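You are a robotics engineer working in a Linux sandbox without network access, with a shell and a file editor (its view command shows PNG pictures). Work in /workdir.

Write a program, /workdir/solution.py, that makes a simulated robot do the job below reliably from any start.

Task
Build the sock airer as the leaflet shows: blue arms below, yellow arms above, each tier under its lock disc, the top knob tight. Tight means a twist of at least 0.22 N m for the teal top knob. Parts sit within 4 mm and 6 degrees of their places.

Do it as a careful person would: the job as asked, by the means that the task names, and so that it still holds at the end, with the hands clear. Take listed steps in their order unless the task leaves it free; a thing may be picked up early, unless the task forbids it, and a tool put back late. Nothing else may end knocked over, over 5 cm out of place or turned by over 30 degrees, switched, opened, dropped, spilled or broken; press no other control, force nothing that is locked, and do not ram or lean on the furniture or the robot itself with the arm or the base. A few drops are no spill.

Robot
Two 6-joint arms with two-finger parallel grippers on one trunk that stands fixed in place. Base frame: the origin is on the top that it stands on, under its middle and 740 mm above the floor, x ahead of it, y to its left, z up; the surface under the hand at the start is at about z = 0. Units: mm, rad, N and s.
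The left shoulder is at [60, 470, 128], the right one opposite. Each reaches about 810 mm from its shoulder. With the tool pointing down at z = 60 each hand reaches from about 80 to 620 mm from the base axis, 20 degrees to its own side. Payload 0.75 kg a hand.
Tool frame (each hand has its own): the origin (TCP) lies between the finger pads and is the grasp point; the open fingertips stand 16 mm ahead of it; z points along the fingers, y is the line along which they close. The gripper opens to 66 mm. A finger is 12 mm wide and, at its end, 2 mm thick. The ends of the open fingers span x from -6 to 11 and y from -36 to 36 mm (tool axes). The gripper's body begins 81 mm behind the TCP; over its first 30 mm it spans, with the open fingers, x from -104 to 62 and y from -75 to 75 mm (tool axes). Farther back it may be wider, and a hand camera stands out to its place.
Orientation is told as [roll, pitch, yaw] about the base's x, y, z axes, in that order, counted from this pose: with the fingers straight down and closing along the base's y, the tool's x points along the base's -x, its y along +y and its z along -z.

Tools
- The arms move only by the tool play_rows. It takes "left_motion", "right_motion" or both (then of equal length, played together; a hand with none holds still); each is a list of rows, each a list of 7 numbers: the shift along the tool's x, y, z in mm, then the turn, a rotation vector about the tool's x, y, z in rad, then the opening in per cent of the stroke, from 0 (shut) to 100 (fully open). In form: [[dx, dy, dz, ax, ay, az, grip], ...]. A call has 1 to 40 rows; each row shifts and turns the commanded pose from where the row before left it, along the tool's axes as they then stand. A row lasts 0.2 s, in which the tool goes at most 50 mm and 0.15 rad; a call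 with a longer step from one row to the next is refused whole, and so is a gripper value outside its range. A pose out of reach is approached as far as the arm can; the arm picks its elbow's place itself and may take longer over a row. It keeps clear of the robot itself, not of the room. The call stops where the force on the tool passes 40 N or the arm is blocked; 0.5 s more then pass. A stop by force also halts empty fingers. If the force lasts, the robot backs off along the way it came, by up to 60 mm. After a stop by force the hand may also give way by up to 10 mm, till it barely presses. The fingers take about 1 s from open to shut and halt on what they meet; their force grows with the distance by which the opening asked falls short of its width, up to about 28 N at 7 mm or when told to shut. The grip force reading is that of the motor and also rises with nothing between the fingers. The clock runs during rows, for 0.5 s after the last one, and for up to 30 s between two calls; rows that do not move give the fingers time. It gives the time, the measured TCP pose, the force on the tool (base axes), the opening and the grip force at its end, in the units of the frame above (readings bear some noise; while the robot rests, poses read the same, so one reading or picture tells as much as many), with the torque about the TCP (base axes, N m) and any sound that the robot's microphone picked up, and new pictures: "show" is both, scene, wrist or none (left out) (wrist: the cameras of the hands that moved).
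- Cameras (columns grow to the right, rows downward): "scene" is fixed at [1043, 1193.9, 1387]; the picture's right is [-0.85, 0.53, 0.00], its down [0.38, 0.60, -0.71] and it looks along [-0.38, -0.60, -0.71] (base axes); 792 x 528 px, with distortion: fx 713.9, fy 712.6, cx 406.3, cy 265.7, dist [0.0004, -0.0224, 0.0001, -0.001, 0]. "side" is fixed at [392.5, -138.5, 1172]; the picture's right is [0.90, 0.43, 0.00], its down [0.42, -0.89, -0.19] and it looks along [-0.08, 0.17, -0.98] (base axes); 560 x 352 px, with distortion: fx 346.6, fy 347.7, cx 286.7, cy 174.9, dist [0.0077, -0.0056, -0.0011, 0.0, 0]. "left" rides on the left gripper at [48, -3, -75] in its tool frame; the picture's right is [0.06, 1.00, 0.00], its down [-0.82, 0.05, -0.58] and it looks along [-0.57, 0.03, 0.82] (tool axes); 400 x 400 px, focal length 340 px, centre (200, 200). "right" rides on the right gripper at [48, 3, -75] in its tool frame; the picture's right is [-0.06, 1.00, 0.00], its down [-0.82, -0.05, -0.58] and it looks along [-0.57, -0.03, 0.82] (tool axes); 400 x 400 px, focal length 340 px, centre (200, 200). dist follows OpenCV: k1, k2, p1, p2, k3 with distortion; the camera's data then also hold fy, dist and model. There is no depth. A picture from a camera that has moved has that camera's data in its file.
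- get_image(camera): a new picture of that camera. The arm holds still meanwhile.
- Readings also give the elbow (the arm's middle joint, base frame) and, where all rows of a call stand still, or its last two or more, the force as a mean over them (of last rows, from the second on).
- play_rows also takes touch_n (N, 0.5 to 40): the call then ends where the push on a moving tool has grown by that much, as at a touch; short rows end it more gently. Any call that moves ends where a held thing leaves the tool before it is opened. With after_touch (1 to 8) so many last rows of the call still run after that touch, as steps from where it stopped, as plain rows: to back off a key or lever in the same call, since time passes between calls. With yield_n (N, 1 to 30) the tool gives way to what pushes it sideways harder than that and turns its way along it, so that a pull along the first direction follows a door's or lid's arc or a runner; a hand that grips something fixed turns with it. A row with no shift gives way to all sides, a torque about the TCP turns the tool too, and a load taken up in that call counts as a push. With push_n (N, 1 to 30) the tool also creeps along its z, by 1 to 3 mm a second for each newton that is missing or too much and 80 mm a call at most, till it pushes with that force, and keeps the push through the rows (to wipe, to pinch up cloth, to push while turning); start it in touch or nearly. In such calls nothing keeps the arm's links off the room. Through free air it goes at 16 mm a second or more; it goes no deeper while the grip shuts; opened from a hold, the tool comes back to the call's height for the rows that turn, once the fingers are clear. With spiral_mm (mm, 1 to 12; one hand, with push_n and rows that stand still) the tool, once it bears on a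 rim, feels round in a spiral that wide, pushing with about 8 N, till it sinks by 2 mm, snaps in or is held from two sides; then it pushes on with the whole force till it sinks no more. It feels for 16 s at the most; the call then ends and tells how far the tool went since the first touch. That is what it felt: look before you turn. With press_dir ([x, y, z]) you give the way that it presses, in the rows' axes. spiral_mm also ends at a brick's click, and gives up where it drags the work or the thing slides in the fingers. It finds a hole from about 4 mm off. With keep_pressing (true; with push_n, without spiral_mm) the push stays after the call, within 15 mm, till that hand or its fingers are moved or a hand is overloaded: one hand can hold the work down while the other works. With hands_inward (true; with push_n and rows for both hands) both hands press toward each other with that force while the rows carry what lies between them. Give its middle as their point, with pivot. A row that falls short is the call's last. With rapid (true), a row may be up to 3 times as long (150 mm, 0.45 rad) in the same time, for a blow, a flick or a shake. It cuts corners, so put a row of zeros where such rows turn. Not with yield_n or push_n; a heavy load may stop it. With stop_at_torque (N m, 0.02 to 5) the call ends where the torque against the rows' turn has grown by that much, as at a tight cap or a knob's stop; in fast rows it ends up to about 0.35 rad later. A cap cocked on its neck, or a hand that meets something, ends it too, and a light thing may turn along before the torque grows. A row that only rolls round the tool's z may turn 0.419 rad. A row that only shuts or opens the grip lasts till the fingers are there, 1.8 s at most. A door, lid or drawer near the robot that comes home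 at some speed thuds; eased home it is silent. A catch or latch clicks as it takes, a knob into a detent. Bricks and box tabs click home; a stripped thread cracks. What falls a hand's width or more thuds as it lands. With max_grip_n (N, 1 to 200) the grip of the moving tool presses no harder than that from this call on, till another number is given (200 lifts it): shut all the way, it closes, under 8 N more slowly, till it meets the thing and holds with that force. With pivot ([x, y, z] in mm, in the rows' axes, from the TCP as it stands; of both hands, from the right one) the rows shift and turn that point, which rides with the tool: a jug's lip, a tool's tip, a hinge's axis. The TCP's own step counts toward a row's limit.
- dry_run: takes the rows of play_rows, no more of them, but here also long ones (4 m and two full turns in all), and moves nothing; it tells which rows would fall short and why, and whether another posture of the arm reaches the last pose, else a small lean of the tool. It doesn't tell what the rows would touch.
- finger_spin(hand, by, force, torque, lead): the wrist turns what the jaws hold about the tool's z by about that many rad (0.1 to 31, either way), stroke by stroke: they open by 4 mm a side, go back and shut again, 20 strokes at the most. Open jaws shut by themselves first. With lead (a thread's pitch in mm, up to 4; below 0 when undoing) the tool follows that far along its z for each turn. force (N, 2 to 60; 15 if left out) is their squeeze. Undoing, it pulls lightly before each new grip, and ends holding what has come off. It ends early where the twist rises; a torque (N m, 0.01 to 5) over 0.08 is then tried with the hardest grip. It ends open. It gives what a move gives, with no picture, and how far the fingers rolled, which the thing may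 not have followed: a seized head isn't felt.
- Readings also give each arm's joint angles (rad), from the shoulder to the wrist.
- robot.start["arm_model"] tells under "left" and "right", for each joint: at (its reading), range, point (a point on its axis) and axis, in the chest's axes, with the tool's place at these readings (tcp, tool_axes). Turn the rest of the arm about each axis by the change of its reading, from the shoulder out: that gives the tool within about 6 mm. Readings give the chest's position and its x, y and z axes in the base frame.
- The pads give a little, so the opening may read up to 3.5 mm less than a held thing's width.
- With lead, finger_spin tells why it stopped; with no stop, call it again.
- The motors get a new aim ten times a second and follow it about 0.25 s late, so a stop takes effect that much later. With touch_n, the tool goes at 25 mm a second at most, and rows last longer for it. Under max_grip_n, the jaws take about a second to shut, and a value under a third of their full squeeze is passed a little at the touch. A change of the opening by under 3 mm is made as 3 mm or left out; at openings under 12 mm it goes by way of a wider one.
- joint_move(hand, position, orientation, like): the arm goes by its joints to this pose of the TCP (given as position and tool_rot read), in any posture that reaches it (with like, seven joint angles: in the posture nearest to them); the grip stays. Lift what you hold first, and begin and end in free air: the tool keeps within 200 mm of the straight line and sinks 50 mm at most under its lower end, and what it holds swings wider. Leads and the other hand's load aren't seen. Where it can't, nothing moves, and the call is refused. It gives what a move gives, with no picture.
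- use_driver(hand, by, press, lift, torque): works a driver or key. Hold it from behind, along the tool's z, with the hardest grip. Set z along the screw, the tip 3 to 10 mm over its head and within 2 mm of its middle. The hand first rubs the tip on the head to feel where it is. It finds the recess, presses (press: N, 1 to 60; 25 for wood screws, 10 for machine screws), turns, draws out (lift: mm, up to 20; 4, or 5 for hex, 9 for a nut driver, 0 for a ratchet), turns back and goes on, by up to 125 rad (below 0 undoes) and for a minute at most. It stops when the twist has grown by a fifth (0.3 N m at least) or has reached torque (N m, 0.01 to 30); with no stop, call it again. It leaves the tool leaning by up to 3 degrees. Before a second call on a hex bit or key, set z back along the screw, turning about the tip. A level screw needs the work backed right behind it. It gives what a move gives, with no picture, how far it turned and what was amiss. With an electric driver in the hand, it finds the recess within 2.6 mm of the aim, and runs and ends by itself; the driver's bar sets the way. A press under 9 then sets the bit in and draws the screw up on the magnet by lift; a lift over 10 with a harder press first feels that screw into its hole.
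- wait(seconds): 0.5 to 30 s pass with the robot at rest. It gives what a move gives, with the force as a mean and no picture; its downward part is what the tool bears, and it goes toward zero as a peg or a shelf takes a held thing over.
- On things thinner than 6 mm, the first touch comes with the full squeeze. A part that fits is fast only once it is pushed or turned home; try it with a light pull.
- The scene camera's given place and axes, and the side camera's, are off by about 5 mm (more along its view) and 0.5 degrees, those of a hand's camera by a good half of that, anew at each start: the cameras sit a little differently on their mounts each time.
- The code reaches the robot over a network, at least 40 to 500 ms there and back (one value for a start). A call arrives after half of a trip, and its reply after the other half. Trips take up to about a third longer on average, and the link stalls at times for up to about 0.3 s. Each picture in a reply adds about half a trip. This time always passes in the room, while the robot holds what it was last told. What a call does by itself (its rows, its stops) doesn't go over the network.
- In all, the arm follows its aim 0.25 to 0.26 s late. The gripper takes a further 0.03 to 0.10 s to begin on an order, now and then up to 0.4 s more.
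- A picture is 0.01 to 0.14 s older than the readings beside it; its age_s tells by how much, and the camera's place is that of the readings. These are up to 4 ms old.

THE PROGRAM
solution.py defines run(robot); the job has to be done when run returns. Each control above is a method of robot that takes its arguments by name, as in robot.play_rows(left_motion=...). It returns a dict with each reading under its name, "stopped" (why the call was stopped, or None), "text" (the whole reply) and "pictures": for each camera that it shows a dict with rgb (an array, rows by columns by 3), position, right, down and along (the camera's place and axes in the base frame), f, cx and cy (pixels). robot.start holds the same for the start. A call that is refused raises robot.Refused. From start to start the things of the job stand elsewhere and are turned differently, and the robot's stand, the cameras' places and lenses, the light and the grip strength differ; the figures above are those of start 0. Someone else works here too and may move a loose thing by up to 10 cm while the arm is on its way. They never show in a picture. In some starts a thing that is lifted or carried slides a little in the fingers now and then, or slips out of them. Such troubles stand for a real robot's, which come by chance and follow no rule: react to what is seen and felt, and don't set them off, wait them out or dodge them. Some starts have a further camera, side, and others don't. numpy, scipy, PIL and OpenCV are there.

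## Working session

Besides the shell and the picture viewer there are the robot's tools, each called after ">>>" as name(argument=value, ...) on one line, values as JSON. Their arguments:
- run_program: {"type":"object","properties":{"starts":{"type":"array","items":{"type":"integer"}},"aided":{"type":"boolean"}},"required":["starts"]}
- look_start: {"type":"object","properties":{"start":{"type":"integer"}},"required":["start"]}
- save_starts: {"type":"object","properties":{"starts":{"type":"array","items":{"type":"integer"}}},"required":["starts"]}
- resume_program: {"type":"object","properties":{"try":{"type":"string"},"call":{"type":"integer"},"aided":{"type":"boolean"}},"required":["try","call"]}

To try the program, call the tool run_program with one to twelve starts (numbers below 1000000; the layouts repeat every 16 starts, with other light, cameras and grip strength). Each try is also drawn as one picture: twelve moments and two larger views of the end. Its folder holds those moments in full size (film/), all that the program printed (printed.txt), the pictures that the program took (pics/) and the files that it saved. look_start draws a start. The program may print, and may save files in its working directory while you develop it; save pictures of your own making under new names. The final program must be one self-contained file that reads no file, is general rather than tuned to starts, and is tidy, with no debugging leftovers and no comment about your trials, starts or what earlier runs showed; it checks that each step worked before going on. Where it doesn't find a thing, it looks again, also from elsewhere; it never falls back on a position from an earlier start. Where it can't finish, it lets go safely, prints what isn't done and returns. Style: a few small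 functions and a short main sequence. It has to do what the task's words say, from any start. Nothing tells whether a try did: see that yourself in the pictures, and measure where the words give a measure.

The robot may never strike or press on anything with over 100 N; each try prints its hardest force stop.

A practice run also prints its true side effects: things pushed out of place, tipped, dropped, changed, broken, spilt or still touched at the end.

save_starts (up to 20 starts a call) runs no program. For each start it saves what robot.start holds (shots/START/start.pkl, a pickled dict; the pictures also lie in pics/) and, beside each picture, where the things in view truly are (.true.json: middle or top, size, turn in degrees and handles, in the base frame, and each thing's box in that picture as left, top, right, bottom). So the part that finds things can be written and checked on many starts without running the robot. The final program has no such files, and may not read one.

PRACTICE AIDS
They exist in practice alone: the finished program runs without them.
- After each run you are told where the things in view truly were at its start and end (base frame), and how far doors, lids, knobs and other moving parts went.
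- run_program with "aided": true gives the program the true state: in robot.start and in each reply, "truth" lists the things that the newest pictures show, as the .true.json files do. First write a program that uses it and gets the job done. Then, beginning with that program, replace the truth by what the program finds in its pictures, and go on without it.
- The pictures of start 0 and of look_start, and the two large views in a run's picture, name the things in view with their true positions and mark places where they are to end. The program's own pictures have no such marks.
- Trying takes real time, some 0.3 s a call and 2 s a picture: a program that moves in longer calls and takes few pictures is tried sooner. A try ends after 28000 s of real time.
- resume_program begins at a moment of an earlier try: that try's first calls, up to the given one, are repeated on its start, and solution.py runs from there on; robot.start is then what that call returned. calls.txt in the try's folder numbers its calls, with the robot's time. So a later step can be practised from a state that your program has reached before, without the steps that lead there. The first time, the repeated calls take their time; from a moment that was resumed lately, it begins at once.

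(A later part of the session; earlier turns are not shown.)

```bash
cd /workdir && cat src/p3_world.py src/p4_hand.py
```

```text
# ---------------------------------------------------------------- what is known of the world

class Belief:
    """One Gaussian over the errors of the arms and cameras and the poses of all things."""

    def __init__(self):
        self.mean, self.cov, self.things, self.fixtures = np.zeros(0), np.zeros((0, 0)), [], []

    def add(self, spread):
        start = len(self.mean)
        self.mean, self.cov = np.pad(self.mean, (0, len(spread))), np.pad(self.cov, (0, len(spread)))
        index = np.arange(start, len(self.mean))
        self.forget(index, spread)
        return index

    def forget(self, index, spread):
        self.mean[index] = self.cov[index] = self.cov[:, index] = 0
        self.cov[index, index] = np.square(spread)

    def blur(self, index, spread, keep=1.0):
        self.mean[index] *= keep
        self.cov[index] *= keep
        self.cov[:, index] *= keep
        self.cov[index, index] += np.square(spread)

    def near(self, a, b, reach):
        """The things that, seen from above, come within reach of the line from a to b."""
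        way = (b - a)[:2]
        places = np.array([thing.place()[:2] for thing in self.things]).reshape(-1, 2) - a[:2]
        far = norm(places - np.outer(np.clip(places @ way / (way @ way + 1e-9), 0, 1), way), axis=1)
        return [thing for thing, off in zip(self.things, far) if off < reach + thing.shape.size + 30]


class Fixture:
    """Something that only stands in the way."""

    def __init__(self, shape, T=np.eye(4)):
        self.shape, self.pose = shape, T.copy


def clear_of(mask, pixels):
    """Which pixels lie in the picture and outside the mask."""
    ok = ((pixels > 2) & (pixels < np.array(mask.shape[::-1]) - 3)).all(-1)
    ok[ok] = ~mask[pixels[ok][:, 1].astype(int), pixels[ok][:, 0].astype(int)]
    return ok


def spread(mm, degrees):
    return np.r_[np.broadcast_to(mm, 3), np.broadcast_to(degrees, 3) * DEG]


class Thing:
    """A rigid thing that stands in the room or rides on a parent (a hand or another thing)."""

    def __init__(self, belief, name, shape, local, doubt, parent=None):
        self.belief, self.name, self.shape, self.parent, self.base = belief, name, shape, parent, local
        self.index, self.vote, self.score, self.hold, self.home, self.failures = belief.add(doubt), 0.0, (0, 0), np.eye(4), None, 0

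    def local(self):
        error = self.belief.mean[self.index]
        return self.base @ pose(error[:3], error[3:])

    def pose(self):
        return self.parent.pose() @ self.local() if self.parent else self.local()

    def place(self):
        return self.pose()[:3, 3]

    def slope(self):
        """How the belief's entries shift and turn this thing."""
        T, J = self.pose(), np.zeros((6, len(self.belief.mean)))
        if self.parent:
            J = lever(T[:3, 3] - self.parent.pose()[:3, 3]) @ self.parent.slope()
        J[:, self.index] += both(T)
        return J

    def put(self, local, doubt, parent=None, about=np.eye(4)):
        self.base, self.parent = local, parent
        self.belief.forget(self.index, 0)
        self.loosen(doubt, about)

    def loosen(self, doubt, about=np.eye(4)):
        """Adds doubt, given in the axes of a pose in the thing's own frame."""
        shifts = lever(-about[:3, 3]) @ both(about) * doubt
        self.belief.cov[np.ix_(self.index, self.index)] += shifts @ shifts.T


class Camera(Thing):
    """A hand's camera."""

    def __init__(self, hand, picture):
        mount = inv(hand.aim) @ axes_pose(picture['position'], picture['right'], picture['down'], picture['along'])
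        super().__init__(hand.belief, hand.side, None, mount, spread([2, 2, 3.2], 0.35), hand)
        self.focal, self.centre, self.size = picture['f'], np.array([picture['cx'], picture['cy']]) - 0.5, picture['rgb'].shape[:2]
        self.tints = []

    def project(self, points, eye):
        local = (points - eye[..., None, :3, 3]) @ eye[..., :3, :3]
        return local[..., :2] / np.maximum(local[..., 2:], 1) * self.focal + self.centre

    def cover(self, bodies, margin=11):
        """The mask of convex bodies that are given by points in the tool's frame."""
        mask = np.zeros(self.size, np.uint8)
        for points in bodies:
            cv2.fillConvexPoly(mask, cv2.convexHull(self.project(points, self.local()).clip(-9e3, 9e3).astype(np.int32)), 1)
        return cv2.dilate(mask, np.ones((margin, margin))) > 0


class View:
    """A hand camera's picture, and the fitting of the things' edges to it."""

    def __init__(self, picture, camera, mask):
        self.camera, self.belief, self.rgb, self.mask = camera, camera.belief, picture['rgb'], mask
        self.image = cv2.GaussianBlur(self.rgb.astype(np.float32), (0, 0), 0.7)
        self.project = camera.project

    def sample(self, pixels, image=None):
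        pixels = pixels.astype(np.float32)
        return cv2.remap(self.image if image is None else image, pixels[..., 0], pixels[..., 1], cv2.INTER_LINEAR,
                         borderMode=cv2.BORDER_REPLICATE)

    def outline(self, thing, T=None):
        """The thing's visible edge points: in its own frame, as pixels, and their normals in the picture."""
        eye, T = self.camera.pose(), thing.pose() if T is None else T
        edges = thing.shape.outline(apply(inv(T), eye[:3, 3]))
        edges = edges[clear_of(self.mask, self.project(apply(T, edges[:, :3]), eye))]
        for other in self.belief.near(T[:3, 3], eye[:3, 3], thing.shape.size):
            back = inv(T if other is thing else other.pose())
            edges = edges[~other.shape.hides(apply(back @ T, edges[:, :3]), apply(back, eye[:3, 3]))]
        edges = edges[np.unique(self.project(apply(T, edges[:, :3]), eye) // 2.5 @ [1, 1000], return_index=True)[1]]
        points = apply(T, edges[:, :3])
        pixels = self.project(points, eye)
        along = unit(self.project(points + 0.1 * edges[:, 3:] @ T[:3, :3].T, eye) - pixels)
        return edges[:, :3], pixels, np.c_[along[:, 1], -along[:, 0]]

    def edges(self, pixels, normals, reach):
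        """How far along its normal each point lies from an edge in the picture, and how clear that edge is."""
        steps = np.arange(-reach - 1, reach + 1.01, 0.5)
        across = pixels[:, None] + steps[:, None] * normals[:, None]
        profile = sum(self.sample(across + side * normals[:, None, ::-1] * [-1, 1]) for side in (-1, 0, 1)) / 3
        profile = 2.5 * profile - 1.5 * profile.mean(-1, keepdims=True)
        slope, steps = norm(profile[:, 2:] - profile[:, :-2], axis=2), steps[2:-2]
        before, middle, after = slope[:, :-2], slope[:, 1:-1], slope[:, 2:]
        score = ((middle >= before) & (middle > after)) * np.sqrt(middle) * np.exp(-0.5 * (steps / reach) ** 2)
        best = np.arange(len(pixels)), score.argmax(1)
        bend = np.minimum(before[best] - 2 * middle[best] + after[best], -1e-6)
        offset = steps[best[1]] + 0.25 * np.clip((before[best] - after[best]) / bend, -1, 1)
        return offset, np.clip((middle[best] - 3) / 8, 0, 1) * (score[best] > 0)

    def match(self, thing):
        """The share of the thing's visible edge points that lie on edges of the picture, and their number."""
        local, pixels, normals = self.outline(thing)
        if len(pixels) < 8:
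            return 0.0, len(pixels)
        offset, clear = self.edges(pixels, normals, 3)
        offset = offset * np.sign(((pixels - pixels.mean(0)) * normals).sum(1))
        offset = offset - np.clip(np.median(offset), -0.7, 0.7)
        scale = self.camera.focal / norm(apply(thing.pose(), local) - self.camera.place(), axis=1)
        return np.mean((abs(offset) < 0.6 + 0.3 * scale) * clear), len(pixels)

    def evidence(self, thing, local, targets, normals, clear, width):
        """Normal equations that pull a thing's edge points onto their targets."""
        eye, T = self.camera.pose(), thing.pose()
        points = apply(T, local)
        pixels = self.project(points, eye)
        miss = ((targets - pixels) * normals).sum(1)
        rate = np.stack([((self.project(points + 0.01 * axis, eye) - pixels) * normals).sum(1) * 100 for axis in (X, Y, Z)], 1)
        swell = np.sign(((pixels - pixels.mean(0)) * normals).sum(1)) * (0.2 + 0.2 * norm(rate, axis=1))
        rate = np.c_[rate, np.cross(points - points.mean(0), rate), swell]
        weight = clear / (1 + (miss / width) ** 2) ** 2 / 0.7 ** 2
        firm, pull = rate.T @ (rate * weight[:, None]), rate.T @ (weight * miss)
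        sight = points.mean(0) - eye[:3, 3]
        along, far = np.outer(unit(sight), unit(sight)), (norm(sight) / 150) ** 2
        floor = np.diag(np.r_[spread(0.15, 0.2), 1] ** 2)
        floor[:3, :3] += along * (0.7 * far) ** 2
        floor[3:6, 3:6] += (np.eye(3) - along) * (0.9 * DEG * far) ** 2
        soften = inv(np.eye(7) + firm @ floor)[:6]
        J = lever(points.mean(0) - T[:3, 3]) @ thing.slope() - lever(points.mean(0) - eye[:3, 3]) @ self.camera.slope()
        return J.T @ soften @ firm[:, :6] @ J, J.T @ soften @ pull

    def fit(self, things, prior, reaches, first=()):
        """Moves the belief's mean to where the things fit the picture; returns the information gained."""
        belief, firm = self.belief, np.zeros_like(self.belief.cov)
        for reach in reaches:
            pairs, first = list(first), ()
            for thing in things if not pairs else ():
                local, pixels, normals = self.outline(thing)
                if len(local) >= 8:
                    offset, clear = self.edges(pixels, normals, reach)
                    pairs.append((thing, local, pixels + offset[:, None] * normals, normals, clear, 0.35 * reach))
            for _ in range(2 if pairs else 0):
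                firm, pull = (sum(part) for part in zip(*[self.evidence(*pair) for pair in pairs]))
                pull = pull + firm @ (belief.mean - prior)
                belief.mean = prior + belief.cov @ np.linalg.solve(np.eye(len(prior)) + firm @ belief.cov, pull)
        return firm

    def doubt(self, thing):
        """How unsure the thing's place in the picture is (pixels), and its turn about its own axis (rad)."""
        eye, T = self.camera.pose(), thing.pose()
        J = thing.slope() - lever(T[:3, 3] - eye[:3, 3]) @ self.camera.slope()
        cov = J @ self.belief.cov @ J.T
        middle = T[:3, :3] @ thing.shape.outline(apply(inv(T), eye[:3, 3]))[:, :3].mean(0)
        across = eye[:3, :2].T @ lever(middle)[:3]
        far = norm(T[:3, 3] + middle - eye[:3, 3])
        return np.sqrt(np.linalg.eigvalsh(across @ cov @ across.T)[-1]) * self.camera.focal / far, np.sqrt(T[:3, 2] @ cov[3:, 3:] @ T[:3, 2])

    def guesses(self, thing, within, count=3):
        """The best places for the thing within its doubt, each as edge points with their targets."""
        pixels_off, turn_off = self.doubt(thing)
        span, turn_span = min(3 * pixels_off, within), min(2.5 * turn_off, SIXTH / 2) * (thing.shape.period > 0)
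        step = max(1.5, span / 20)
        blurred = cv2.GaussianBlur(self.image, (0, 0), 0.6 * step)
        slopes = [cv2.Sobel(blurred, -1, *d) * (step / 12) * ~self.mask[..., None] for d in ((1, 0), (0, 1))]
        grid = np.arange(-(span // step), span // step + 1) * step
        shifts, found = np.stack(np.meshgrid(grid, grid), -1).reshape(-1, 2), []
        for angle in np.arange(-(turn_span // (5 * DEG)), turn_span // (5 * DEG) + 1) * 5 * DEG:
            local, pixels, normals = (a[::1 + len(a) // 200] for a in self.outline(thing, thing.pose() @ pose(turn=angle * Z)))
            if len(local) < 8:
                continue
            gx, gy = (self.sample(pixels + shifts[:, None], slope) for slope in slopes)
            on, off = gx * normals[:, :1] + gy * normals[:, 1:], gx * normals[:, 1:] - gy * normals[:, :1]
            score = (norm(on, axis=2).clip(0, 8) - norm(off, axis=2).clip(0, 8)).mean(1)
            score *= np.exp(-0.02 * (norm(shifts, axis=1) / pixels_off) ** 2)
            found += [(score[i], np.r_[shifts[i] / step, angle / (4 * DEG)], local, pixels + shifts[i], normals) for i in np.argsort(-score)[:12]]
        kept = []
        for guess in sorted(found, key=lambda g: -g[0]):
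            if len(kept) < count and all(norm(guess[1] - other[1]) > 2.5 for other in kept):
                kept.append(guess)
        return [(thing, local, targets, normals, np.ones(len(local)), 1e3) for _, _, local, targets, normals in kept]

    def see(self, things, least=0.45, within=60):
        """Updates the belief with each of the things that the picture shows; returns those."""
        belief, seen = self.belief, []
        for thing in things:
            thing.score = 0, 0
            if len(self.outline(thing)[0]) < 20:
                continue
            prior, tries = belief.mean.copy(), []
            for guess in [()] + [[g] for g in self.guesses(thing, within)]:
                belief.mean = prior.copy()
                firm = self.fit([thing], prior, (3, 4, 3, 2, 2), guess)
                change = belief.mean - prior
                surprise = change @ np.linalg.solve(belief.cov + 1e-12 * np.eye(len(prior)), change)
                share, count = self.match(thing)
                tries.append((share - 0.003 * surprise, count, belief.mean, firm))
            score, count, mean, firm = max(tries, key=lambda t: t[0] * min(1, t[1] / 30))
            belief.mean = prior
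            thing.score = score, count
            if score >= least and count >= 20:
                cov = np.linalg.solve(np.eye(len(prior)) + belief.cov @ firm, belief.cov)
                belief.mean, belief.cov = mean, (cov + cov.T) / 2
                seen.append(thing)
        return seen


# ---------------------------------------------------------------- the arms

DOWN = np.diag([-1.0, 1.0, -1.0])
FINGER = np.array([[x, y, z] for xs, ys, z in (((-2, 8.2), (0, 1.5), 16.5), ((-20, 17.5), (5, 24), -30), ((-30, 23), (8, 37), -58))
                   for x in xs for y in ys], float)
JOINT_WEIGHT = np.array([450, 450, 330, 150, 200, 100])
SLACK = spread(0.9, 0.2)
ARM_DOUBT = np.r_[np.array([1.5, 0.6, 0.6, 3, 2.2, 3.5]) * DEG, spread(4, 0.4), 1.5, 1.5, 1.5, 0.3 * DEG, SLACK]


class Linkage:
    """The arm's joints: waist, shoulder, elbow, forearm roll, wrist pitch, wrist roll."""

    def __init__(self, start, side):
        model = start['arm_model'][side]
        point = np.array(model['point'])
        self.shoulder = point[1] + start['chest position']
        self.upper, self.fore, self.tool = norm(point[3] - point[1]), norm(point[5] - point[3]), norm(model['tcp'] - point[5])
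        outward = np.cross(model['axis'][1], Z)
        self.crook = np.arctan2((point[3] - point[1]) @ outward, (point[3] - point[1]) @ Z) - model['at'][1]
        self.low, self.high = np.array(model['range'])[[0, 1, 3, 4, 5, 6]].T

    def chain(self, q):
        """Elbow, wrist, the tool's pose and the six joint axes, for one or many postures."""
        q = np.asarray(q, float)
        waist = spin(2, q[..., 0])
        fore = waist @ spin(1, q[..., 1] + q[..., 2])
        rolled = fore @ spin(2, q[..., 3])
        R = rolled @ spin(1, q[..., 4]) @ spin(2, q[..., 5])
        elbow = self.shoulder + self.upper * (waist @ spin(1, q[..., 1] + self.crook))[..., 2]
        wrist = elbow + self.fore * fore[..., 2]
        T = np.zeros(q.shape[:-1] + (4, 4))
        T[..., :3, :3], T[..., :3, 3], T[..., 3, 3] = R, wrist + self.tool * R[..., 2], 1
        return elbow, wrist, T, np.stack([waist[..., 2], waist[..., 1], waist[..., 1], fore[..., 2], rolled[..., 1], R[..., 2]], -1)

    def forward(self, q):
        return self.chain(q)[2]

    def jacobian(self, q):
        elbow, wrist, T, axes = self.chain(q)
        return np.vstack([np.cross(axes.T, T[:3, 3] - [self.shoulder, self.shoulder, elbow, wrist, wrist, wrist]).T, axes])

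    def inverse(self, T):
        """The elbow-up posture for one or many poses; the arm is stretched out where it falls short."""
        to = T[..., :3, 3] - self.tool * T[..., :3, 2] - self.shoulder
        far = norm(to, axis=-1)
        bend = np.arccos(np.clip((far ** 2 - self.upper ** 2 - self.fore ** 2) / (2 * self.upper * self.fore), -1, 1))
        lean = np.arctan2(norm(to[..., :2], axis=-1), to[..., 2]) - np.arctan2(self.fore * np.sin(bend), self.upper + self.fore * np.cos(bend))
        waist = np.arctan2(to[..., 1], to[..., 0])
        W = spin(1, -lean - bend) @ spin(2, -waist) @ T[..., :3, :3]
        return np.stack([waist, lean - self.crook, bend + self.crook, np.arctan2(W[..., 1, 2], W[..., 0, 2]),
                         np.arccos(W[..., 2, 2].clip(-1, 1)), np.arctan2(W[..., 2, 1], -W[..., 2, 0])], -1)

    def margin(self, q):
        """How far (rad) postures stay from the joints' ends and from a straight elbow or wrist."""
        low = np.maximum(self.low, [-9, -9, self.crook + 0.2, -9, 0.15, -9])
        return np.minimum(q - low, self.high - q).min(-1)


class Hand:
    """One arm with its gripper and camera. Poses are true ones: the arm's own errors are learnt and allowed for."""

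    def __init__(self, robot, belief, side):
        self.robot, self.belief, self.side = robot, belief, side
        self.links, self.index = Linkage(robot.start, side), belief.add(ARM_DOUBT)
        self.motors, self.held, self.other, self.parked, self.stick = None, None, None, False, np.zeros((2, 6))
        self.read(robot.start)
        self.aim, self.aim_known, self.opening = self.links.forward(self.motors), False, self.width
        self.camera = Camera(self, robot.start['pictures'][side])

    def read(self, reply):
        T = pose(reply[self.side + '_position'], Rotation.from_euler('xyz', reply[self.side + '_tool_rot']).as_matrix() @ DOWN)
        motors = self.links.inverse(T)
        if self.motors is not None:
            keep = np.exp(-norm((motors - self.motors) * [3, 3, 3, 1.5, 1.5, 0.7]))
            self.stick *= keep ** 0.3
            self.belief.blur(self.index[-6:], SLACK * np.sqrt(1 - keep ** 2), keep)
        self.motors, self.width, self.reply = motors, reply[self.side + '_grip_width'], reply
        self.force, self.torque = np.array(reply[self.side + '_force']), np.array(reply[self.side + '_ft_torque'])

    def flex(self, q):
        """How the errors of the mount and the links, and the slack, shift and turn the tool."""
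        elbow, wrist, T, axes = self.links.chain(q)
        out = T[:3, 3] - self.links.shoulder
        lengths = np.pad(np.c_[unit(elbow - self.links.shoulder), unit(wrist - elbow), axes[:, 1]], ((0, 3), (0, 0)))
        sag = lever(out)[:, 3:] @ axes[:, 1] * (norm((wrist - self.links.shoulder)[:2]) - 400) / 200
        return np.c_[lever(out), lengths, sag, np.eye(6)]

    def pose(self):
        errors = self.belief.mean[self.index]
        if getattr(self, 'known', (None,))[0] != (errors.tobytes(), self.motors.tobytes()):
            q = self.motors + errors[:6]
            flex = self.flex(q) @ errors[6:]
            self.known = (errors.tobytes(), self.motors.tobytes()), moved(self.links.forward(q), flex[:3], flex[3:])
        return self.known[1].copy()

    def slope(self):
        q, J = self.motors + self.belief.mean[self.index[:6]], np.zeros((6, len(self.belief.mean)))
        J[:, self.index] = np.c_[self.links.jacobian(q), self.flex(q)]
        return J

    def motors_for(self, T):
        errors = self.belief.mean[self.index]
        flex = self.flex(self.links.inverse(T)) @ errors[6:]
        return self.links.inverse(moved(T, -flex[:3], -flex[3:])) - errors[:6]

    def lag(self, q):
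        """How far each joint stays off its aim when it has last moved up (row 0) or down (row 1)."""
        out = norm((self.links.chain(q)[1] - self.links.shoulder)[:2])
        return np.array([[-2.7, 0.023 * out - 4.9, 0, -3, -3, -3], [3, 0.08 * out - 4.2, 14, 3, 3, 3]]) / 1000 + self.stick

    def rows(self, aims):
        """Rows that take the commanded pose through these aims; the robot rounds them, so they are given rounded."""
        rows = []
        for aim in aims:
            start = self.aim
            far, angle = gap(start, aim)
            count = int(max(far / 48, angle / 0.145)) + 1
            for k in range(count):
                step = inv(self.aim) @ between(start, aim, (k + 1) / count)
                shift, turn = step[:3, 3].round(1), turn_of(step).round(4)
                self.aim = self.aim @ pose(shift, turn)
                rows.append([float(v) for v in (*shift, *turn, np.clip(self.opening / 0.66, 0, 100))])
        return rows

    def play(self, aims, **options):
        """Plays the aims; returns why the robot stopped, if it did."""
        lead, rows = self.links.inverse(self.aim) - self.motors, self.rows(aims)
        for k in range(0, len(rows), 40):
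            self.read(self.robot.play_rows(**{self.side + '_motion': rows[k:k + 40]}, **options))
            if self.reply['stopped'] or 'out of reach' in self.reply['text']:
                self.aim, self.aim_known = self.links.forward(self.motors + lead), False
                return self.reply['stopped'] or 'out of reach'
        return None

    def follow(self, path, learn=0.0, **options):
        """Takes the tool through these poses, aiming each joint beyond its friction; one that need not move is left alone."""
        postures = np.array([self.motors] + [self.motors_for(T) for T in path])
        idle = abs(postures - self.motors).max(0) * JOINT_WEIGHT < 0.35
        aims, way, rest = [], np.sign(postures[-1] - postures[0]), self.links.inverse(self.aim)
        for last, q in zip(postures, postures[1:]):
            way = np.where(abs(q - last) > 3e-4, np.sign(q - last), way)
            aims.append(np.where(idle, rest, q - np.where(way > 0, *self.lag(q))))
        stopped = self.play(self.links.forward(aims), **options)
        if not stopped:
            self.stick += learn * np.clip(self.motors - q, -0.008, 0.008) * np.array([way > 0, way < 0]) * ~idle
        return stopped

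    def glide(self, T, step=25, learn=0.0, via=None):
        """Goes straight to a pose, or by way of another, slowing down towards the end."""
        stops, path = [self.pose()] + [via] * (via is not None) + [T], []
        for start, end in zip(stops, stops[1:]):
            far, angle = gap(start, end)
            count = int(1.5 * max(far / step, angle / 0.1)) + 3
            path += [between(start, end, share) for share in np.sin(np.linspace(0, np.pi / 2, count + 1)[1:])]
        return self.follow(path, learn)

    def miss(self, T, point=(0, 0, 0)):
        """How far a point of the tool's frame is from where it would be with the tool at T."""
        return apply(self.pose(), point) - apply(T, point)

    def reach(self, T, within=1.0, step=25, point=(0, 0, 0), height=0.3):
        """Goes to a pose in free air, and comes down to it anew until the point is there; its height counts for less."""
        run_up = moved(T, 8 * Z + 2.5 * unit(np.cross(T[:3, 3] - self.links.shoulder, Z)))
        for attempt in range(6):
            if self.glide(T, step, 0.4 if attempt == 0 else 0.6, run_up if attempt else None) not in (None, 'out of reach'):
                raise Trouble('the %s hand met something' % self.side)
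            note('      reach', attempt, within, self.miss(T, point))
            if norm(self.miss(T, point) * [1, 1, height]) < within + 0.12 * attempt and gap(self.pose(), T)[1] < DEG:
                return

    def jump(self, T):
        """A move by the joints in free air, after which the commanded pose is known again."""
        aim = self.links.forward(self.motors_for(T))
        angles = Rotation.from_matrix(aim[:3, :3] @ DOWN).as_euler('xyz')
        self.read(self.robot.joint_move(hand=self.side, position=aim[:3, 3].tolist(), orientation=angles.tolist()))
        self.aim, self.aim_known = aim, True

    def grip(self, opening, **options):
        self.opening = opening
        self.play([self.aim] * 2, **options)

    def fingers(self):
        """Each finger's corners in the tool's frame."""
        return [(FINGER + self.width / 2 * Y) * [1, side, 1] for side in (1, -1)]

    def look(self):
        """A picture; the fingertips in it tell how the camera sits, till that is known."""
        view = View(self.robot.get_image(camera=self.side)['pictures'][self.side], self.camera, np.zeros(self.camera.size, bool))
        if self.belief.cov[self.camera.index, self.camera.index].max() > 0.7 and not self.held:
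            view.see([Thing(self.belief, 'finger', FINGERTIP, np.diag([1, side, 1, 1]) @ pose(self.width / 2 * Y), spread(0.15, 0.1), self)
                      for side in (1, -1)], 0.75)
        view.mask = self.camera.cover(self.fingers())
        return view
```

```bash
cd /workdir && cat src/p5_plan.py; echo ------; cat dev/ck.sh; echo ------; cat dev/ex12.py; echo ------; cat dev/dbg.py; echo -----; cat dev/ed.py; echo ----; cat dev/summ.py; cat dev/nn.sh
```

```text
# ---------------------------------------------------------------- finding room to move

FINGER_BALLS = np.array([[2.5, 1, 13, 3], [8.5, 1, 13, 3], [1, 4, 3, 5], [9, 4, 3, 5], [-2, 8, -10, 7], [11, 8, -10, 7],
                         [-6, 14, -27, 11], [12, 14, -27, 11], [-10, 19, -50, 15], [20, 19, -50, 15]], float)
BODY_BALLS = np.array([[x, y, -95, 23] for x in (-14, 12) for y in (-56, -28, 0, 28, 56)]
                      + [[44, 0, -90, 20], [-50, 0, -118, 20], [-86, 0, -114, 33], [0, 0, -140, 48], [0, 0, -195, 45]], float)
CHANCE = np.random.default_rng(0)


def tool_turn(yaw, lean):
    """The tool pointing down with its x along this yaw, and its body leaning away from its x."""
    return spin(2, yaw + np.pi) @ spin(1, lean) @ DOWN


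def clearance(hand, postures, opening, skip=(), load=True):
    """How far the arm, its gripper and what it holds stay from everything else, for each posture."""
    elbow, wrist, T, _ = hand.links.chain(postures)
    balls = np.vstack([(FINGER_BALLS + [0, opening / 2, 0, 0]) * [1, side, 1, 1] for side in (1, -1)] + [BODY_BALLS])
    if hand.held and load:
        balls = np.vstack([balls, np.pad(apply(hand.held.local(), hand.held.shape.skin), ((0, 0), (0, 1)))])
    forearm = np.moveaxis(np.linspace(elbow, wrist, 6)[:-1], 0, 1)
    points = np.concatenate([apply(T, balls[:, :3]), forearm], 1)
    radii = np.broadcast_to(np.r_[balls[:, 3], np.full(5, 42)], points.shape[:2])
    room = np.full(points.shape[:2], 40.0)
    for thing in hand.belief.things + hand.belief.fixtures:
        if thing is not hand.held and thing not in skip:
            local, skin = apply(inv(thing.pose()), points), thing.shape.skin
            close = (np.maximum(local - skin.max(0), skin.min(0) - local).max(-1) < radii + 40)
            room[close] = np.minimum(room[close], thing.shape.distance(local[close]) - radii[close])
    return room.min(1)


def between_postures(a, b, step):
    return np.linspace(a, b, 2 + int(norm((b - a) * JOINT_WEIGHT) / step))


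def route(hand, goal, wanted=22):
    """Postures that lead to the goal in straight joint moves, well clear of everything, or None."""
    links = hand.links
    ends = np.array([links.inverse(hand.pose()), goal])
    opening = max(hand.width, hand.opening)
    tight = clearance(hand, ends, opening)

    def free(postures):
        away = norm((postures[:, None] - ends) * JOINT_WEIGHT, axis=2)
        return clearance(hand, postures, opening) > np.minimum(wanted, (tight + 0.12 * away).min(1)) - 2

    if free(between_postures(*ends, 20)).all():
        return ends[1:]
    for count in (150, 600):
        share = CHANCE.uniform(-0.4, 1.4, (count, 1)).clip(0, 1)
        shake = CHANCE.normal(size=(count, 6)) * [0.25, 0.3, 0.3, 0.2, 0.25, 0.5] * CHANCE.uniform(0.15, 1.2, (count, 1))
        shake[:, 4] -= shake[:, 1] + shake[:, 2]
        vias = ends[0] + share * (ends[1] - ends[0]) + shake
        vias = vias[(links.margin(vias) > 0.05) & (links.forward(vias)[:, 2, 2] < -0.4)]
        nodes = np.vstack([ends, vias[free(vias)]])
        cost, sound = norm((nodes[:, None] - nodes) * JOINT_WEIGHT, axis=2) + 80, set()
        for _ in range(count * 2):
            _, before = dijkstra(cost, indices=1, return_predecessors=True)
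            path = [0]
            while path[-1] > 1 or path == [0]:
                path.append(before[path[-1]])
            if path[-1] < 0:
                break
            for a, b in zip(path, path[1:]):
                if (a, b) not in sound and not free(between_postures(nodes[a], nodes[b], 20)).all():
                    cost[a, b] = cost[b, a] = np.inf
                    break
                sound.add((a, b))
            else:
                return nodes[path[1:]]
    return None


def travel(hand, T):
    """Takes the tool to a pose through free air."""
    if not hand.other.parked:
        park(hand.other)
    hand.parked = False
    vias = route(hand, hand.links.inverse(T))
    if vias is None:
        raise Trouble('no free way for the %s hand' % hand.side)
    for via in vias:
        start = hand.links.inverse(hand.pose())
        count = 2 + int(max(norm((via - start) * JOINT_WEIGHT) / 40, abs(via - start).max() / 0.1))
        share = (1 - np.cos(np.linspace(0, np.pi, count + 1)[1:, None])) / 2
        if hand.follow(hand.links.forward(start + share * (via - start))) not in (None, 'out of reach'):
            raise Trouble('the %s hand met something' % hand.side)


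def park(hand):
    hand.other.parked, was = True, hand.other.parked
    travel(hand, pose(hand.links.shoulder + [250, 0, 170], DOWN))
    if not hand.aim_known:
        hand.jump(hand.pose())
    hand.parked, hand.other.parked = True, was


def strain(hand, poses, opening, least, **options):
    """A cost for standing at each pose: it grows near the arm's limits and near things, and is infinite beyond them."""
    postures = hand.links.inverse(poses)
    margin = hand.links.margin(postures)
    cost, ok = np.full(len(poses), np.inf), (margin > 0.03) & (poses[:, 2, 2] < -0.55)
    if ok.any():
        room = clearance(hand, postures[ok], opening, **options)
        cost[ok] = np.where(room > least, 2 * np.exp(-margin[ok] / 0.12) + np.exp(-(room - least) / 5), np.inf)
    return cost


def look_at(hand, point, far, slant=0.0, heading=None):
    """A picture of a point from this far and about this slant from above, the camera on the side of the heading."""
    yaw, lean = (a.ravel() for a in np.meshgrid(np.arange(24) * 15 * DEG, np.arange(-30, 50, 7.5) * DEG))
    poses, mount = np.tile(np.eye(4), (len(yaw), 1, 1)), hand.camera.local()
    poses[:, :3, :3] = tool_turn(yaw, lean)
    sight = mount[:3, :3] @ unit(np.array([0, -0.12, 1]))
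    poses[:, :3, 3] = point - poses[:, :3, :3] @ (mount[:3, 3] + far * sight)
    hand.opening = 0 if hand.held else 66
    cost = strain(hand, poses, 66, 25) + 4 * abs(np.arccos(-(poses[:, :3, :3] @ sight)[:, 2]) - slant)
    if heading is None:
        cost += norm((hand.links.inverse(poses) - hand.motors) * JOINT_WEIGHT, axis=1) / 400
    else:
        cost += abs(wrap(yaw - heading))
    if np.isinf(cost.min()):
        raise Trouble('no place to look from')
    travel(hand, poses[cost.argmin()])
    return hand.look()
------
#!/bin/bash
# ck.sh exfile checkpoint|None extra
cd /workdir; bash dev/build.sh dbg.py $1
if [ "$2" = None ]; then echo "CK=None" >> solution.py; else echo "CK='/workdir/runs/$2.pkl'" >> solution.py; fi
echo "$3" >> solution.py
------

def run(robot):
    robot=Recorder(robot); t0=time.process_time()
    try:
        if CK: hands,kit,done=restore(CK,robot)
        else: hands,kit=survey(robot); done=-1; checkpoint((hands,kit,done))
        if done<0 and LAST>=0:
            prepare(hands,kit); done=0; checkpoint((hands,kit,done)); tshow('foot')
        for s in leaflet(hands,kit):
            if done>=LAST: break
            if s[0].parent is s[1]: continue
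            persist(mount,hands,kit,*s); done+=1; checkpoint((hands,kit,done))
        for h in hands: park(h)
        note('DONE')
    except Trouble as e: print(e); note('FAILED',e)
    note('cpu',time.process_time()-t0)
------

# ---- development hooks
import pickle, os, time, zlib
np.set_printoptions(precision=2, suppress=True, linewidth=200)
DBG = {'n': 0, 'dir': '.', 'robot': None}
def note(*a):
    with open(os.path.join(DBG['dir'], 'notes.txt'), 'a') as f: print('[%d]' % (DBG['robot'].n if DBG['robot'] else 0), *a, file=f)
class Recorder:
    def __init__(s, robot):
        s.r = robot; s.start = robot.start; s.Refused = robot.Refused; s.n = 0; s.truth = robot.start.get('truth'); DBG['robot'] = s
        s.dump(('start', {}, robot.start))
    def dump(s, item):
        if isinstance(s.r, Replay): return
        with open('rec.pkl', 'ab') as f: pickle.dump(item, f)
    def __getattr__(s, name):
        if name.startswith('__'): raise AttributeError(name)
        def call(**kw):
            try: r = getattr(s.r, name)(**kw)
            except s.Refused as e:
                s.dump((name, kw, 'REFUSED ' + str(e))); note('REFUSED', name, e); raise
            s.n += 1; s.dump((name, kw, r)); s.truth = r.get('truth', s.truth)
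            extra = [l for l in r['text'].split('\n') if not l.startswith(('time_s', 'left_', 'right_', 'chest', 'taken', 'stops so far')) and 'joints allow' not in l]
            if extra: note('   >>', extra)
            return r
        return call
def records(path):
    out = []
    with open(path, 'rb') as f:
        while True:
            try: out.append(pickle.load(f))
            except EOFError: return out
class Replay:
    class Refused(Exception): pass
    def __init__(s, path): s.L = records(path); s.start = s.L[0][2]; s.i = 0
    def __getattr__(s, name):
        if name.startswith('__'): raise AttributeError(name)
        def call(**kw):
            s.i += 1
            if s.i >= len(s.L) or s.L[s.i][0] != name: raise SystemExit('replay ends at %d: %s' % (s.i, name))
            r = s.L[s.i][2]
            if isinstance(r, str): raise s.Refused(r)
            return r
        return call
def overlay(v, things, k=2):
    im = cv2.resize(v.rgb[..., ::-1], None, fx=k, fy=k, interpolation=cv2.INTER_CUBIC)
    for b, c in things:
        for u in v.outline(b)[1]: cv2.circle(im, tuple(np.round(((u + 0.5) * k - 0.5) * 16).astype(int)), 13, c, -1, cv2.LINE_AA, 4)
    return im
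_see = View.see
def see(v, things, *a, **k):
    things = list(things); before = [inv(v.camera.pose()) @ t.pose() for t in things]
    seen = _see(v, things, *a, **k)
    note('see', v.camera.name, *['%s%s(%.2f,%d,%.1fmm,%.1fd)' % ('' if t in seen else '!', t.name, *getattr(t, 'score', (0, 0)), gap(b, inv(v.camera.pose()) @ t.pose())[0], gap(b, inv(v.camera.pose()) @ t.pose())[1] / DEG) for t, b in zip(things, before) if getattr(t, 'score', (0, 0))[1] > 0])
    v.shown = getattr(v, 'shown', {}); v.shown.update({t: (0, 0, 255) if t in seen else (255, 0, 255) for t in things})
    v.tag = getattr(v, 'tag', DBG['robot'].n if DBG['robot'] else 0)
    cv2.imwrite(os.path.join(DBG['dir'], 'v%04d_%s.jpg' % (v.tag, v.camera.name)), overlay(v, v.shown.items()), [1, 85])
    return seen
View.see = see
def show(h, tag='', T=None):
    P = h.pose(); e = ''
    if T is not None: e = 'err %s %s' % (P[:3, 3] - T[:3, 3], turn_of(P @ inv(T)) / DEG)
    note(tag, h.side, 't', h.reply['time_s'], P[:3, 3], e, 'F', h.force, 'T', h.torque, 'w', h.width)
def truth(name=None):
    return [t for t in DBG['robot'].truth or [] if name is None or name in t['name']]
def tshow(name):
    note('   truth', [(t['name'][:9], t['centre'], t['yaw'], t['tilt']) for t in truth(name)])
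def down(yaw, tilt=0.):
    return pose(turn=yaw * Z)[:3, :3] @ pose(turn=-tilt * Y)[:3, :3] @ DOWN
import io
def _named(): return {k: v for k, v in globals().items() if isinstance(v, (Shape, type)) and k[0] != '_'}
def checkpoint(state):
    names = {id(v): k for k, v in _named().items()}
    class P(pickle.Pickler):
        def persistent_id(s, o): return 'robot' if o is DBG['robot'] else names.get(id(o))
    with open(os.path.join(DBG['dir'], 'ck%04d.pkl' % DBG['robot'].n), 'wb') as f: P(f).dump((DBG['robot'].n, state))
    note('CHECKPOINT')
def restore(path, robot=None):
    class U(pickle.Unpickler):
        def persistent_load(s, k): return robot if k == 'robot' else globals()[k]
    n, state = U(open(path, 'rb')).load()
    if robot is not None: robot.n = n
    return state
SLIP = {}; _luck = {'rng': None, 'left': None}
_play = Hand.play
def play(h, aims, **o):
    """development only: lets the held part go after a random carried distance"""
    if not h.held or h.opening > 0 or not SLIP: _luck['left'] = None; return _play(h, aims, **o)
    if _luck['rng'] is None: _luck['rng'] = np.random.default_rng(int(abs(h.belief.things[0].place()[0]) * 1000) + SLIP.get('seed', 0))
    if _luck['left'] is None: _luck['left'] = _luck['rng'].uniform(*SLIP.get('range', (30, 260))) if _luck['rng'].random() < SLIP.get(h.held.name, 0) * (h.held.failures < SLIP.get('again', 1)) else 1e9
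    last = h.aim
    for k, a in enumerate(aims):
        _luck['left'] -= norm(a[:3, 3] - last[:3, 3]); last = a
        if _luck['left'] < 0:
            rows = h.rows(aims[:k + 1])[-38:] if k < 30 else None
            if rows is None: _luck['left'] = 1; break
            rows[-1][6] = min(100, (h.width + 14) / .66); rows += [[0.] * 6 + [rows[-1][6]]] * 2
            h.robot.play_rows(**{h.side + '_motion': rows})
            h.read(h.robot.play_rows(**{h.side + '_motion': [[0.] * 6 + [min(100, (h.width + 14) / .66) if h.width > 20 else 0.]] * 2})); h.aim_known = False
            note('EVENT slipped', h.held.name, h.pose()[:3, 3]); _luck['left'] = 1e9
            return 'the held thing left the tool'
    return _play(h, aims, **o)
Hand.play = play
-----
def sub(f,a,b):
    s=open(f).read(); assert s.count(a)==1,(f,a,s.count(a)); open(f,'w').write(s.replace(a,b))
def between(f,a,b,new):
    s=open(f).read(); i=s.index(a); j=s.index(b,i) if b else len(s); open(f,'w').write(s[:i]+new+s[j:])
P1,P2,P3,P4,P5,P6,P7,P8=('/workdir/src/p%s.py'%n for n in '1_math 2_shapes 3_world 4_hand 5_plan 6_find 7_skills 8_main'.split())
----
import sys,re,glob,numpy as np
for d in sorted(glob.glob('runs/%s_start*'%sys.argv[1]),key=lambda d:int(d.split('start')[1])):
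    if len(sys.argv)>2 and d.split('start')[1] not in sys.argv[2:]: continue
    print('==',d)
    try: L=open(d+'/notes.txt').read().split('\n')
    except OSError: continue
    strokes=[l for l in L if '] stroke' in l]; wr=[l for l in L if 'wring' in l]
    for l in L:
        m=re.match(r'\[(\d+)\] (.*)',l)
        if not m: continue
        t=m[2]; show=False
        if t.startswith(('TROUBLE','FAILED','DONE','GONE','FOUND','REFUSED','cpu','EVENT')): show=True
        if t.startswith('   >>') and 'torque grew' not in t: show=True
        if t.startswith('SEATED'): w=t.split(); show=int(w[-1])>0 or float(w[-2])>2.2
        if t.startswith(('HOLD','RESULT')):
            v=np.array(re.findall(r'-?\d+\.\d*',t),float); show=np.linalg.norm(v[:3])>2.2 or np.linalg.norm(v[3:])>3.5
        if show: print('  ',l[:170])
    print('   wriggles',sum('WRIGGLE' in l for l in L),'strokes',len(strokes),[l for l in L if 'swing' in l],strokes[-1][:24] if strokes else '',wr[-1] if wr else '')
#!/bin/bash
# nn.sh run a b
awk -v a=$2 -v b=$3 '{n=substr($1,2)+0; if(n>=a&&n<=b) print}' /workdir/runs/$1/notes.txt | grep -v truth | cut -c1-${4:-190}
```

```bash
cd /workdir && cat dev/build.sh; grep -h ">>" runs/024_*/notes.txt | sed 's/^\[[0-9]*\] *//' | sed 's/[0-9][0-9.]*/N/g' | sort | uniq -c | sort -rn | head -20; ls runs | tail -30; df -h /workdir | tail -1
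```

```text
#!/bin/bash
# build.sh extra files...
cd /workdir; cat src/p*.py > solution.py
for f in "$@"; do cat dev/$f >> solution.py; done
python3 -m py_compile solution.py
     32 >> ['stopped in row N (left hand): the torque grew by the amount asked; the commanded pose is now the measured one']
      4 >> ['stopped in row N (left hand): the held thing left the tool; the commanded pose is now the measured one']
      2 >> ['left hand out of reach, approached as far as the arm can: row N (row N: the arm is stretched; short by N mm and N rad)']
      1 >> ['stopped in row N (right hand): the held thing left the tool; the commanded pose is now the measured one']
      1 >> ['left hand out of reach, approached as far as the arm can: row N (row N: joint N at its end (N is at the shoulder); short by N mm and N rad)']
016_start15
017_start15
018_start15
019_start14
019_start15
019_start4
019_start7
020_start12
020_start14
020_start2
020_start3
020_start4
020_start7
021_start15
022_start15
023_start15
024_start0
024_start1
024_start10
024_start11
024_start2
024_start3
024_start4
024_start5
024_start6
024_start7
024_start8
024_start9
025_start18
025_start25
/dev/vda        252G  4.2G   78G   6% /
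```

```bash
cd /workdir && grep -H -B3 -A6 "left the tool" runs/024_*/notes.txt | grep -v truth | cut -c1-210 | sed 's/runs.024_//; s/.notes.txt//' | head -70
```

```text
start0-[929]    wring 10 7.1185256197360856 [-0.06  0.11  0.29]
start0-[930]    wring 11 5.927780035884961 [-0.03  0.09  0.31]
start0-[931]    wring 12 4.828610351000558 [-0.08  0.    0.28]
start0:[935]    >> ['stopped in row 9 (left hand): the held thing left the tool; the commanded pose is now the measured one']
start0:[935] stroke 2413.0783559479964 stopped in row 9 (left hand): the held thing left the tool; the commanded pose is now the measured one [13.8   0.01 -1.62] [0.5 3.3 3.4] [ 0.06  0.07 -0
start0-[936]    wring 1 -1.9439907426164669 [ 0.07  0.05 -0.1 ]
start0-[937]    wring 2 -2.8895611184478516 [-0.05 -0.01  0.02]
start0-[938]    wring 3 -3.7128362612397594 [-0.06 -0.07  0.03]
start0-[939]    wring 4 -4.67404005344945 [-0.06 -0.05  0.05]
start0-[940]    wring 5 -5.753125412730097 [-0.04 -0.04  0.05]
start0-[941]    wring 6 -7.008407011629147 [-0.06  0.    0.03]
--
start1-[98] lifted left t 325.4 [286.42 207.16  66.22]  F [-0.2 -0.8 -2.6] T [-0.12 -0.05 -0.03] w 32.8
start1-[99] see left knob(0.77,48,0.4mm,0.1d)
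start1-[99] HOLD knob [ 0.35  0.1  -0.02] [-0.02 -0.06 -0.01]
start1:[102]    >> ['stopped in row 7 (left hand): the held thing left the tool; the commanded pose is now the measured one']
start1-[102] TROUBLE the left hand met something
start1-[104] GONE ['knob'] [140.43 298.99  17.89]
start1-[106] see left foot(1.00,29,0.6mm,0.1d) lock disc(0.95,79,0.5mm,0.1d) lock disc(0.70,61,0.3mm,0.1d) yellow arm(0.48,31,0.3mm,0.0d) yellow arm(0.84,81,0.3mm,0.1d) pole holder(0.99,99,0.
start1-[106] see left knob(1.00,32,0.6mm,0.0d)
start1-[106] FOUND [140.49 298.32   0.01]
--
start1-[189] see left hub(0.75,137,0.7mm,0.3d)
start1-[189] HOLD hub [0.06 0.11 0.61] [ 0.13 -0.24 -0.03]
start1-[189] peek [-30.  30.   0.] 1.0
start1:[190]    >> ['stopped in row 16 (left hand): the held thing left the tool; the commanded pose is now the measured one']
start1-[190] TROUBLE the left hand met something
start1-[192] GONE ['hub'] [346.04 110.48 104.04]
start1-[194] see left lock disc(0.73,44,0.8mm,0.2d) lock disc(0.97,71,1.2mm,0.2d) yellow arm(0.97,71,1.1mm,0.1d) yellow arm(0.94,73,1.0mm,0.2d) yellow arm(0.92,74,1.0mm,0.2d) yellow arm(0.96,
start1-[194] see left hub(0.87,118,1.4mm,0.7d)
start1-[194] FOUND [354.96 107.05   0.02]
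--
start1-[630] see left yellow arm(1.00,91,0.6mm,0.3d)
start1-[633] see left yellow arm(0.78,73,0.4mm,0.1d)
start1-[635] at grasp left t 1252.1 [362.95 317.62  60.96] err [ 0.2  -0.36  0.95] [ 0.03 -0.12  0.02] F [ 1.1 -0.1  1.3] T [-0.04  0.05 -0.08] w 26.6
start1:[637]    >> ['stopped in row 5 (left hand): the held thing left the tool; the commanded pose is now the measured one']
start1-[637] lifted left t 1254.7 [364.64 317.72  97.65]  F [-0.5 -0.2 -2.8] T [ 0.04 -0.02  0.1 ] w 0.0
start1-[638] TROUBLE lost hold of the yellow arm
start1-[640] GONE ['yellow arm'] [365.67 290.8   87.16]
start1-[642] see left lock disc(0.87,71,1.3mm,0.3d) yellow arm(0.98,71,1.4mm,0.3d) yellow arm(0.93,69,1.5mm,0.2d) dish(0.76,37,1.3mm,0.2d)
start1-[642] see left yellow arm(0.94,73,1.3mm,1.1d)
--
start11-[311] see right blue arm(0.72,80,0.9mm,0.3d)
start11-[311] HOLD blue arm [-0.79  0.07 -0.37] [0.02 0.14 0.27]
start11-[311] peek [20. 30. 20.] 1.0
start11:[312]    >> ['stopped in row 6 (right hand): the held thing left the tool; the commanded pose is now the measured one']
start11-[312] TROUBLE the right hand met something
start11-[314] GONE ['blue arm'] [ 327.39 -236.74  124.94]
start11-[316] see right blue arm(0.99,84,1.3mm,0.2d) dish(1.00,52,1.2mm,0.1d) blue arm(1.00,72,1.5mm,0.1d)
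start11-[316] see right blue arm(0.86,91,9.0mm,0.7d)
start11-[316] FOUND [ 291.7  -297.29   50.  ]
```

```bash
cd /workdir && bash dev/nn.sh 024_start0 860 960 200 | grep -v "see " | head -90; diff tmp/src_024/p7_skills.py src/p7_skills.py | grep -n -i -A3 -B3 "twist\|wring" | head -60
```

```text
[860]    wring 5 12.948271196255092 [-0.01 -0.21  0.34]
[861]    wring 6 11.95193083079929 [ 0.1  -0.02  0.18]
[862]    wring 7 10.424616206476895 [ 0.05 -0.12  0.17]
[863]    wring 8 9.717559223918535 [-0.13 -0.02  0.16]
[864]    wring 9 8.645786994972925 [-0.18 -0.08  0.17]
[865]    wring 10 7.536228526515766 [-0.17 -0.05  0.18]
[866]    wring 11 6.648048653686275 [-0.05 -0.04  0.14]
[867]    wring 12 5.626673427774466 [-0.08 -0.02  0.21]
[871]    >> ['stopped in row 8 (left hand): the torque grew by the amount asked; the commanded pose is now the measured one']
[871] stroke 2277.250194666359 stopped in row 8 (left hand): the torque grew by the amount asked; the commanded pose is now the measured one [ 1.28 -3.61 -2.78] [ 0.5 -1.2  3.5] [ 0.01 -0.12  0.09] 32
[872]    wring 1 2.6352929182943488 [-0.1  -0.12  0.34]
[873]    wring 2 1.532981084073653 [-0.11 -0.08  0.26]
[874]    wring 3 0.7404927150078393 [-0.11 -0.14  0.34]
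[875]    wring 4 -0.02146788423358887 [-0.1  -0.1   0.35]
[876]    wring 5 -1.0385014126059218 [-0.06 -0.18  0.28]
[877]    wring 6 -2.0458574838790993 [-0.09 -0.04  0.29]
[878]    wring 7 -3.400569212123585 [-0.07 -0.05  0.25]
[879]    wring 8 -4.268976215414844 [-0.04 -0.04  0.24]
[880]    wring 9 -5.114396796810549 [-0.13  0.04  0.24]
[881]    wring 10 -5.9764413067491935 [0.   0.   0.23]
[882]    wring 11 -6.717557900728864 [ 0.   -0.02  0.19]
[883]    wring 12 -8.063673477787574 [0.03 0.   0.19]
[887]    >> ['stopped in row 4 (left hand): the torque grew by the amount asked; the commanded pose is now the measured one']
[887] stroke 2288.7093505689754 stopped in row 4 (left hand): the torque grew by the amount asked; the commanded pose is now the measured one [ 3.82 -6.45 -2.81] [ 0.9 -3.5  4.3] [0.2  0.01 0.01] 30.4
[888]    wring 1 24.13302389006862 [-0.04  0.2   0.1 ]
[889]    wring 2 23.43479145121452 [-0.06  0.12  0.19]
[890]    wring 3 22.383501212601608 [-0.09  0.    0.18]
[891]    wring 4 21.24400070372369 [-0.01  0.08  0.26]
[892]    wring 5 20.46814070400765 [0.03 0.1  0.2 ]
[893]    wring 6 19.513026123230798 [0.01 0.08 0.23]
[894]    wring 7 18.223222155589305 [ 0.05 -0.02  0.19]
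[895]    wring 8 17.797246879767094 [0.02 0.02 0.22]
[896]    wring 9 16.077304921459564 [-0.17 -0.03  0.22]
[897]    wring 10 15.513344771479735 [-0.01  0.06  0.26]
[898]    wring 11 14.647009537491789 [-0.02  0.01  0.2 ]
[899]    wring 12 13.446108963504486 [-0.01  0.08  0.28]
[903] stroke 2354.9617057637097 None [-0.91 -3.16 -2.56] [-5.4  3.9  0.9] [0.   0.08 0.35] 30.6
[904]    wring 1 -31.428111997372444 [0.06 0.19 0.22]
[905]    wring 2 -31.877025061447622 [-0.07  0.11  0.34]
[906]    wring 3 -32.88785869953756 [-0.02  0.14  0.33]
[907]    wring 4 -33.755804349216376 [-0.03  0.16  0.29]
[908]    wring 5 -35.04954730693844 [0.04 0.03 0.35]
[909]    wring 6 -36.23578022730717 [ 0.   -0.02  0.31]
[910]    wring 7 -36.99603704830035 [-0.01 -0.05  0.33]
[911]    wring 8 -37.64645773825596 [0.05 0.04 0.37]
[912]    wring 9 -38.75571680606008 [0.   0.01 0.36]
[913]    wring 10 -39.59709312235151 [0.04 0.06 0.33]
[914]    wring 11 -40.87959604810724 [-0.05  0.1   0.38]
[915]    wring 12 -41.691765114155906 [-0.01  0.17  0.35]
[919]    >> ['stopped in row 6 (left hand): the torque grew by the amount asked; the commanded pose is now the measured one']
[919] stroke 2375.339014953751 stopped in row 6 (left hand): the torque grew by the amount asked; the commanded pose is now the measured one [ 8.27 -1.6  -2.44] [1.  0.3 4.4] [0.16 0.04 0.02] 30.1
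[920]    wring 1 14.988035906778327 [0.24 0.24 0.04]
[921]    wring 2 14.843742747138984 [0.01 0.32 0.14]
[922]    wring 3 13.434643833477697 [0.03 0.08 0.24]
[923]    wring 4 12.032174465265854 [-0.17  0.02  0.25]
[924]    wring 5 12.00955342832367 [-0.01  0.12  0.24]
[925]    wring 6 10.963698363814792 [-0.01  0.08  0.27]
[926]    wring 7 10.205185005487435 [0.07 0.14 0.23]
[927]    wring 8 9.149596853322581 [0.01 0.08 0.25]
[928]    wring 9 8.35452621512179 [0.   0.13 0.31]
[929]    wring 10 7.1185256197360856 [-0.06  0.11  0.29]
[930]    wring 11 5.927780035884961 [-0.03  0.09  0.31]
[931]    wring 12 4.828610351000558 [-0.08  0.    0.28]
[935]    >> ['stopped in row 9 (left hand): the held thing left the tool; the commanded pose is now the measured one']
[935] stroke 2413.0783559479964 stopped in row 9 (left hand): the held thing left the tool; the commanded pose is now the measured one [13.8   0.01 -1.62] [0.5 3.3 3.4] [ 0.06  0.07 -0.05] 0.0
[936]    wring 1 -1.9439907426164669 [ 0.07  0.05 -0.1 ]
[937]    wring 2 -2.8895611184478516 [-0.05 -0.01  0.02]
[938]    wring 3 -3.7128362612397594 [-0.06 -0.07  0.03]
[939]    wring 4 -4.67404005344945 [-0.06 -0.05  0.05]
[940]    wring 5 -5.753125412730097 [-0.04 -0.04  0.05]
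[941]    wring 6 -7.008407011629147 [-0.06  0.    0.03]
[942]    wring 7 -7.649962526301146 [-0.02 -0.04  0.  ]
[943]    wring 8 -8.383897692558085 [-0.06 -0.02  0.04]
[944]    wring 9 -9.738728538474218 [-0.04 -0.05  0.05]
[945]    wring 10 -10.49842346639849 [-0.03 -0.05  0.01]
[946]    wring 11 -11.73247893655097 [-0.04 -0.07  0.05]
[947]    wring 12 -12.756630804512954 [-0.07 -0.04  0.09]
[951]    >> ['stopped in row 4 (left hand): the torque grew by the amount asked; the commanded pose is now the measured one']
[951] stroke 2424.537511850613 stopped in row 4 (left hand): the torque grew by the amount asked; the commanded pose is now the measured one [ 5.65 -7.99 -2.13] [ 1.4 -2.6  5.2] [0.17 0.1  0.03] 32.5
[952]    wring 1 28.779216437109774 [-0.13  0.2   0.05]
[953]    wring 2 28.399436226438592 [-0.08  0.01  0.16]
[954]    wring 3 26.976327437611953 [-0.15 -0.11  0.17]
[955]    wring 4 26.507577322897458 [-0.08  0.    0.19]
[956]    wring 5 25.603057033697254 [ 0.   -0.06  0.22]
[957]    wring 6 24.819487230436934 [-0.07 -0.04  0.29]
[958]    wring 7 23.879262792455535 [0.05 0.01 0.27]
[959]    wring 8 23.12381273673422 [-0.03 -0.04  0.36]
[960]    wring 9 22.29753231288901 [-0.08 -0.06  0.4 ]
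```

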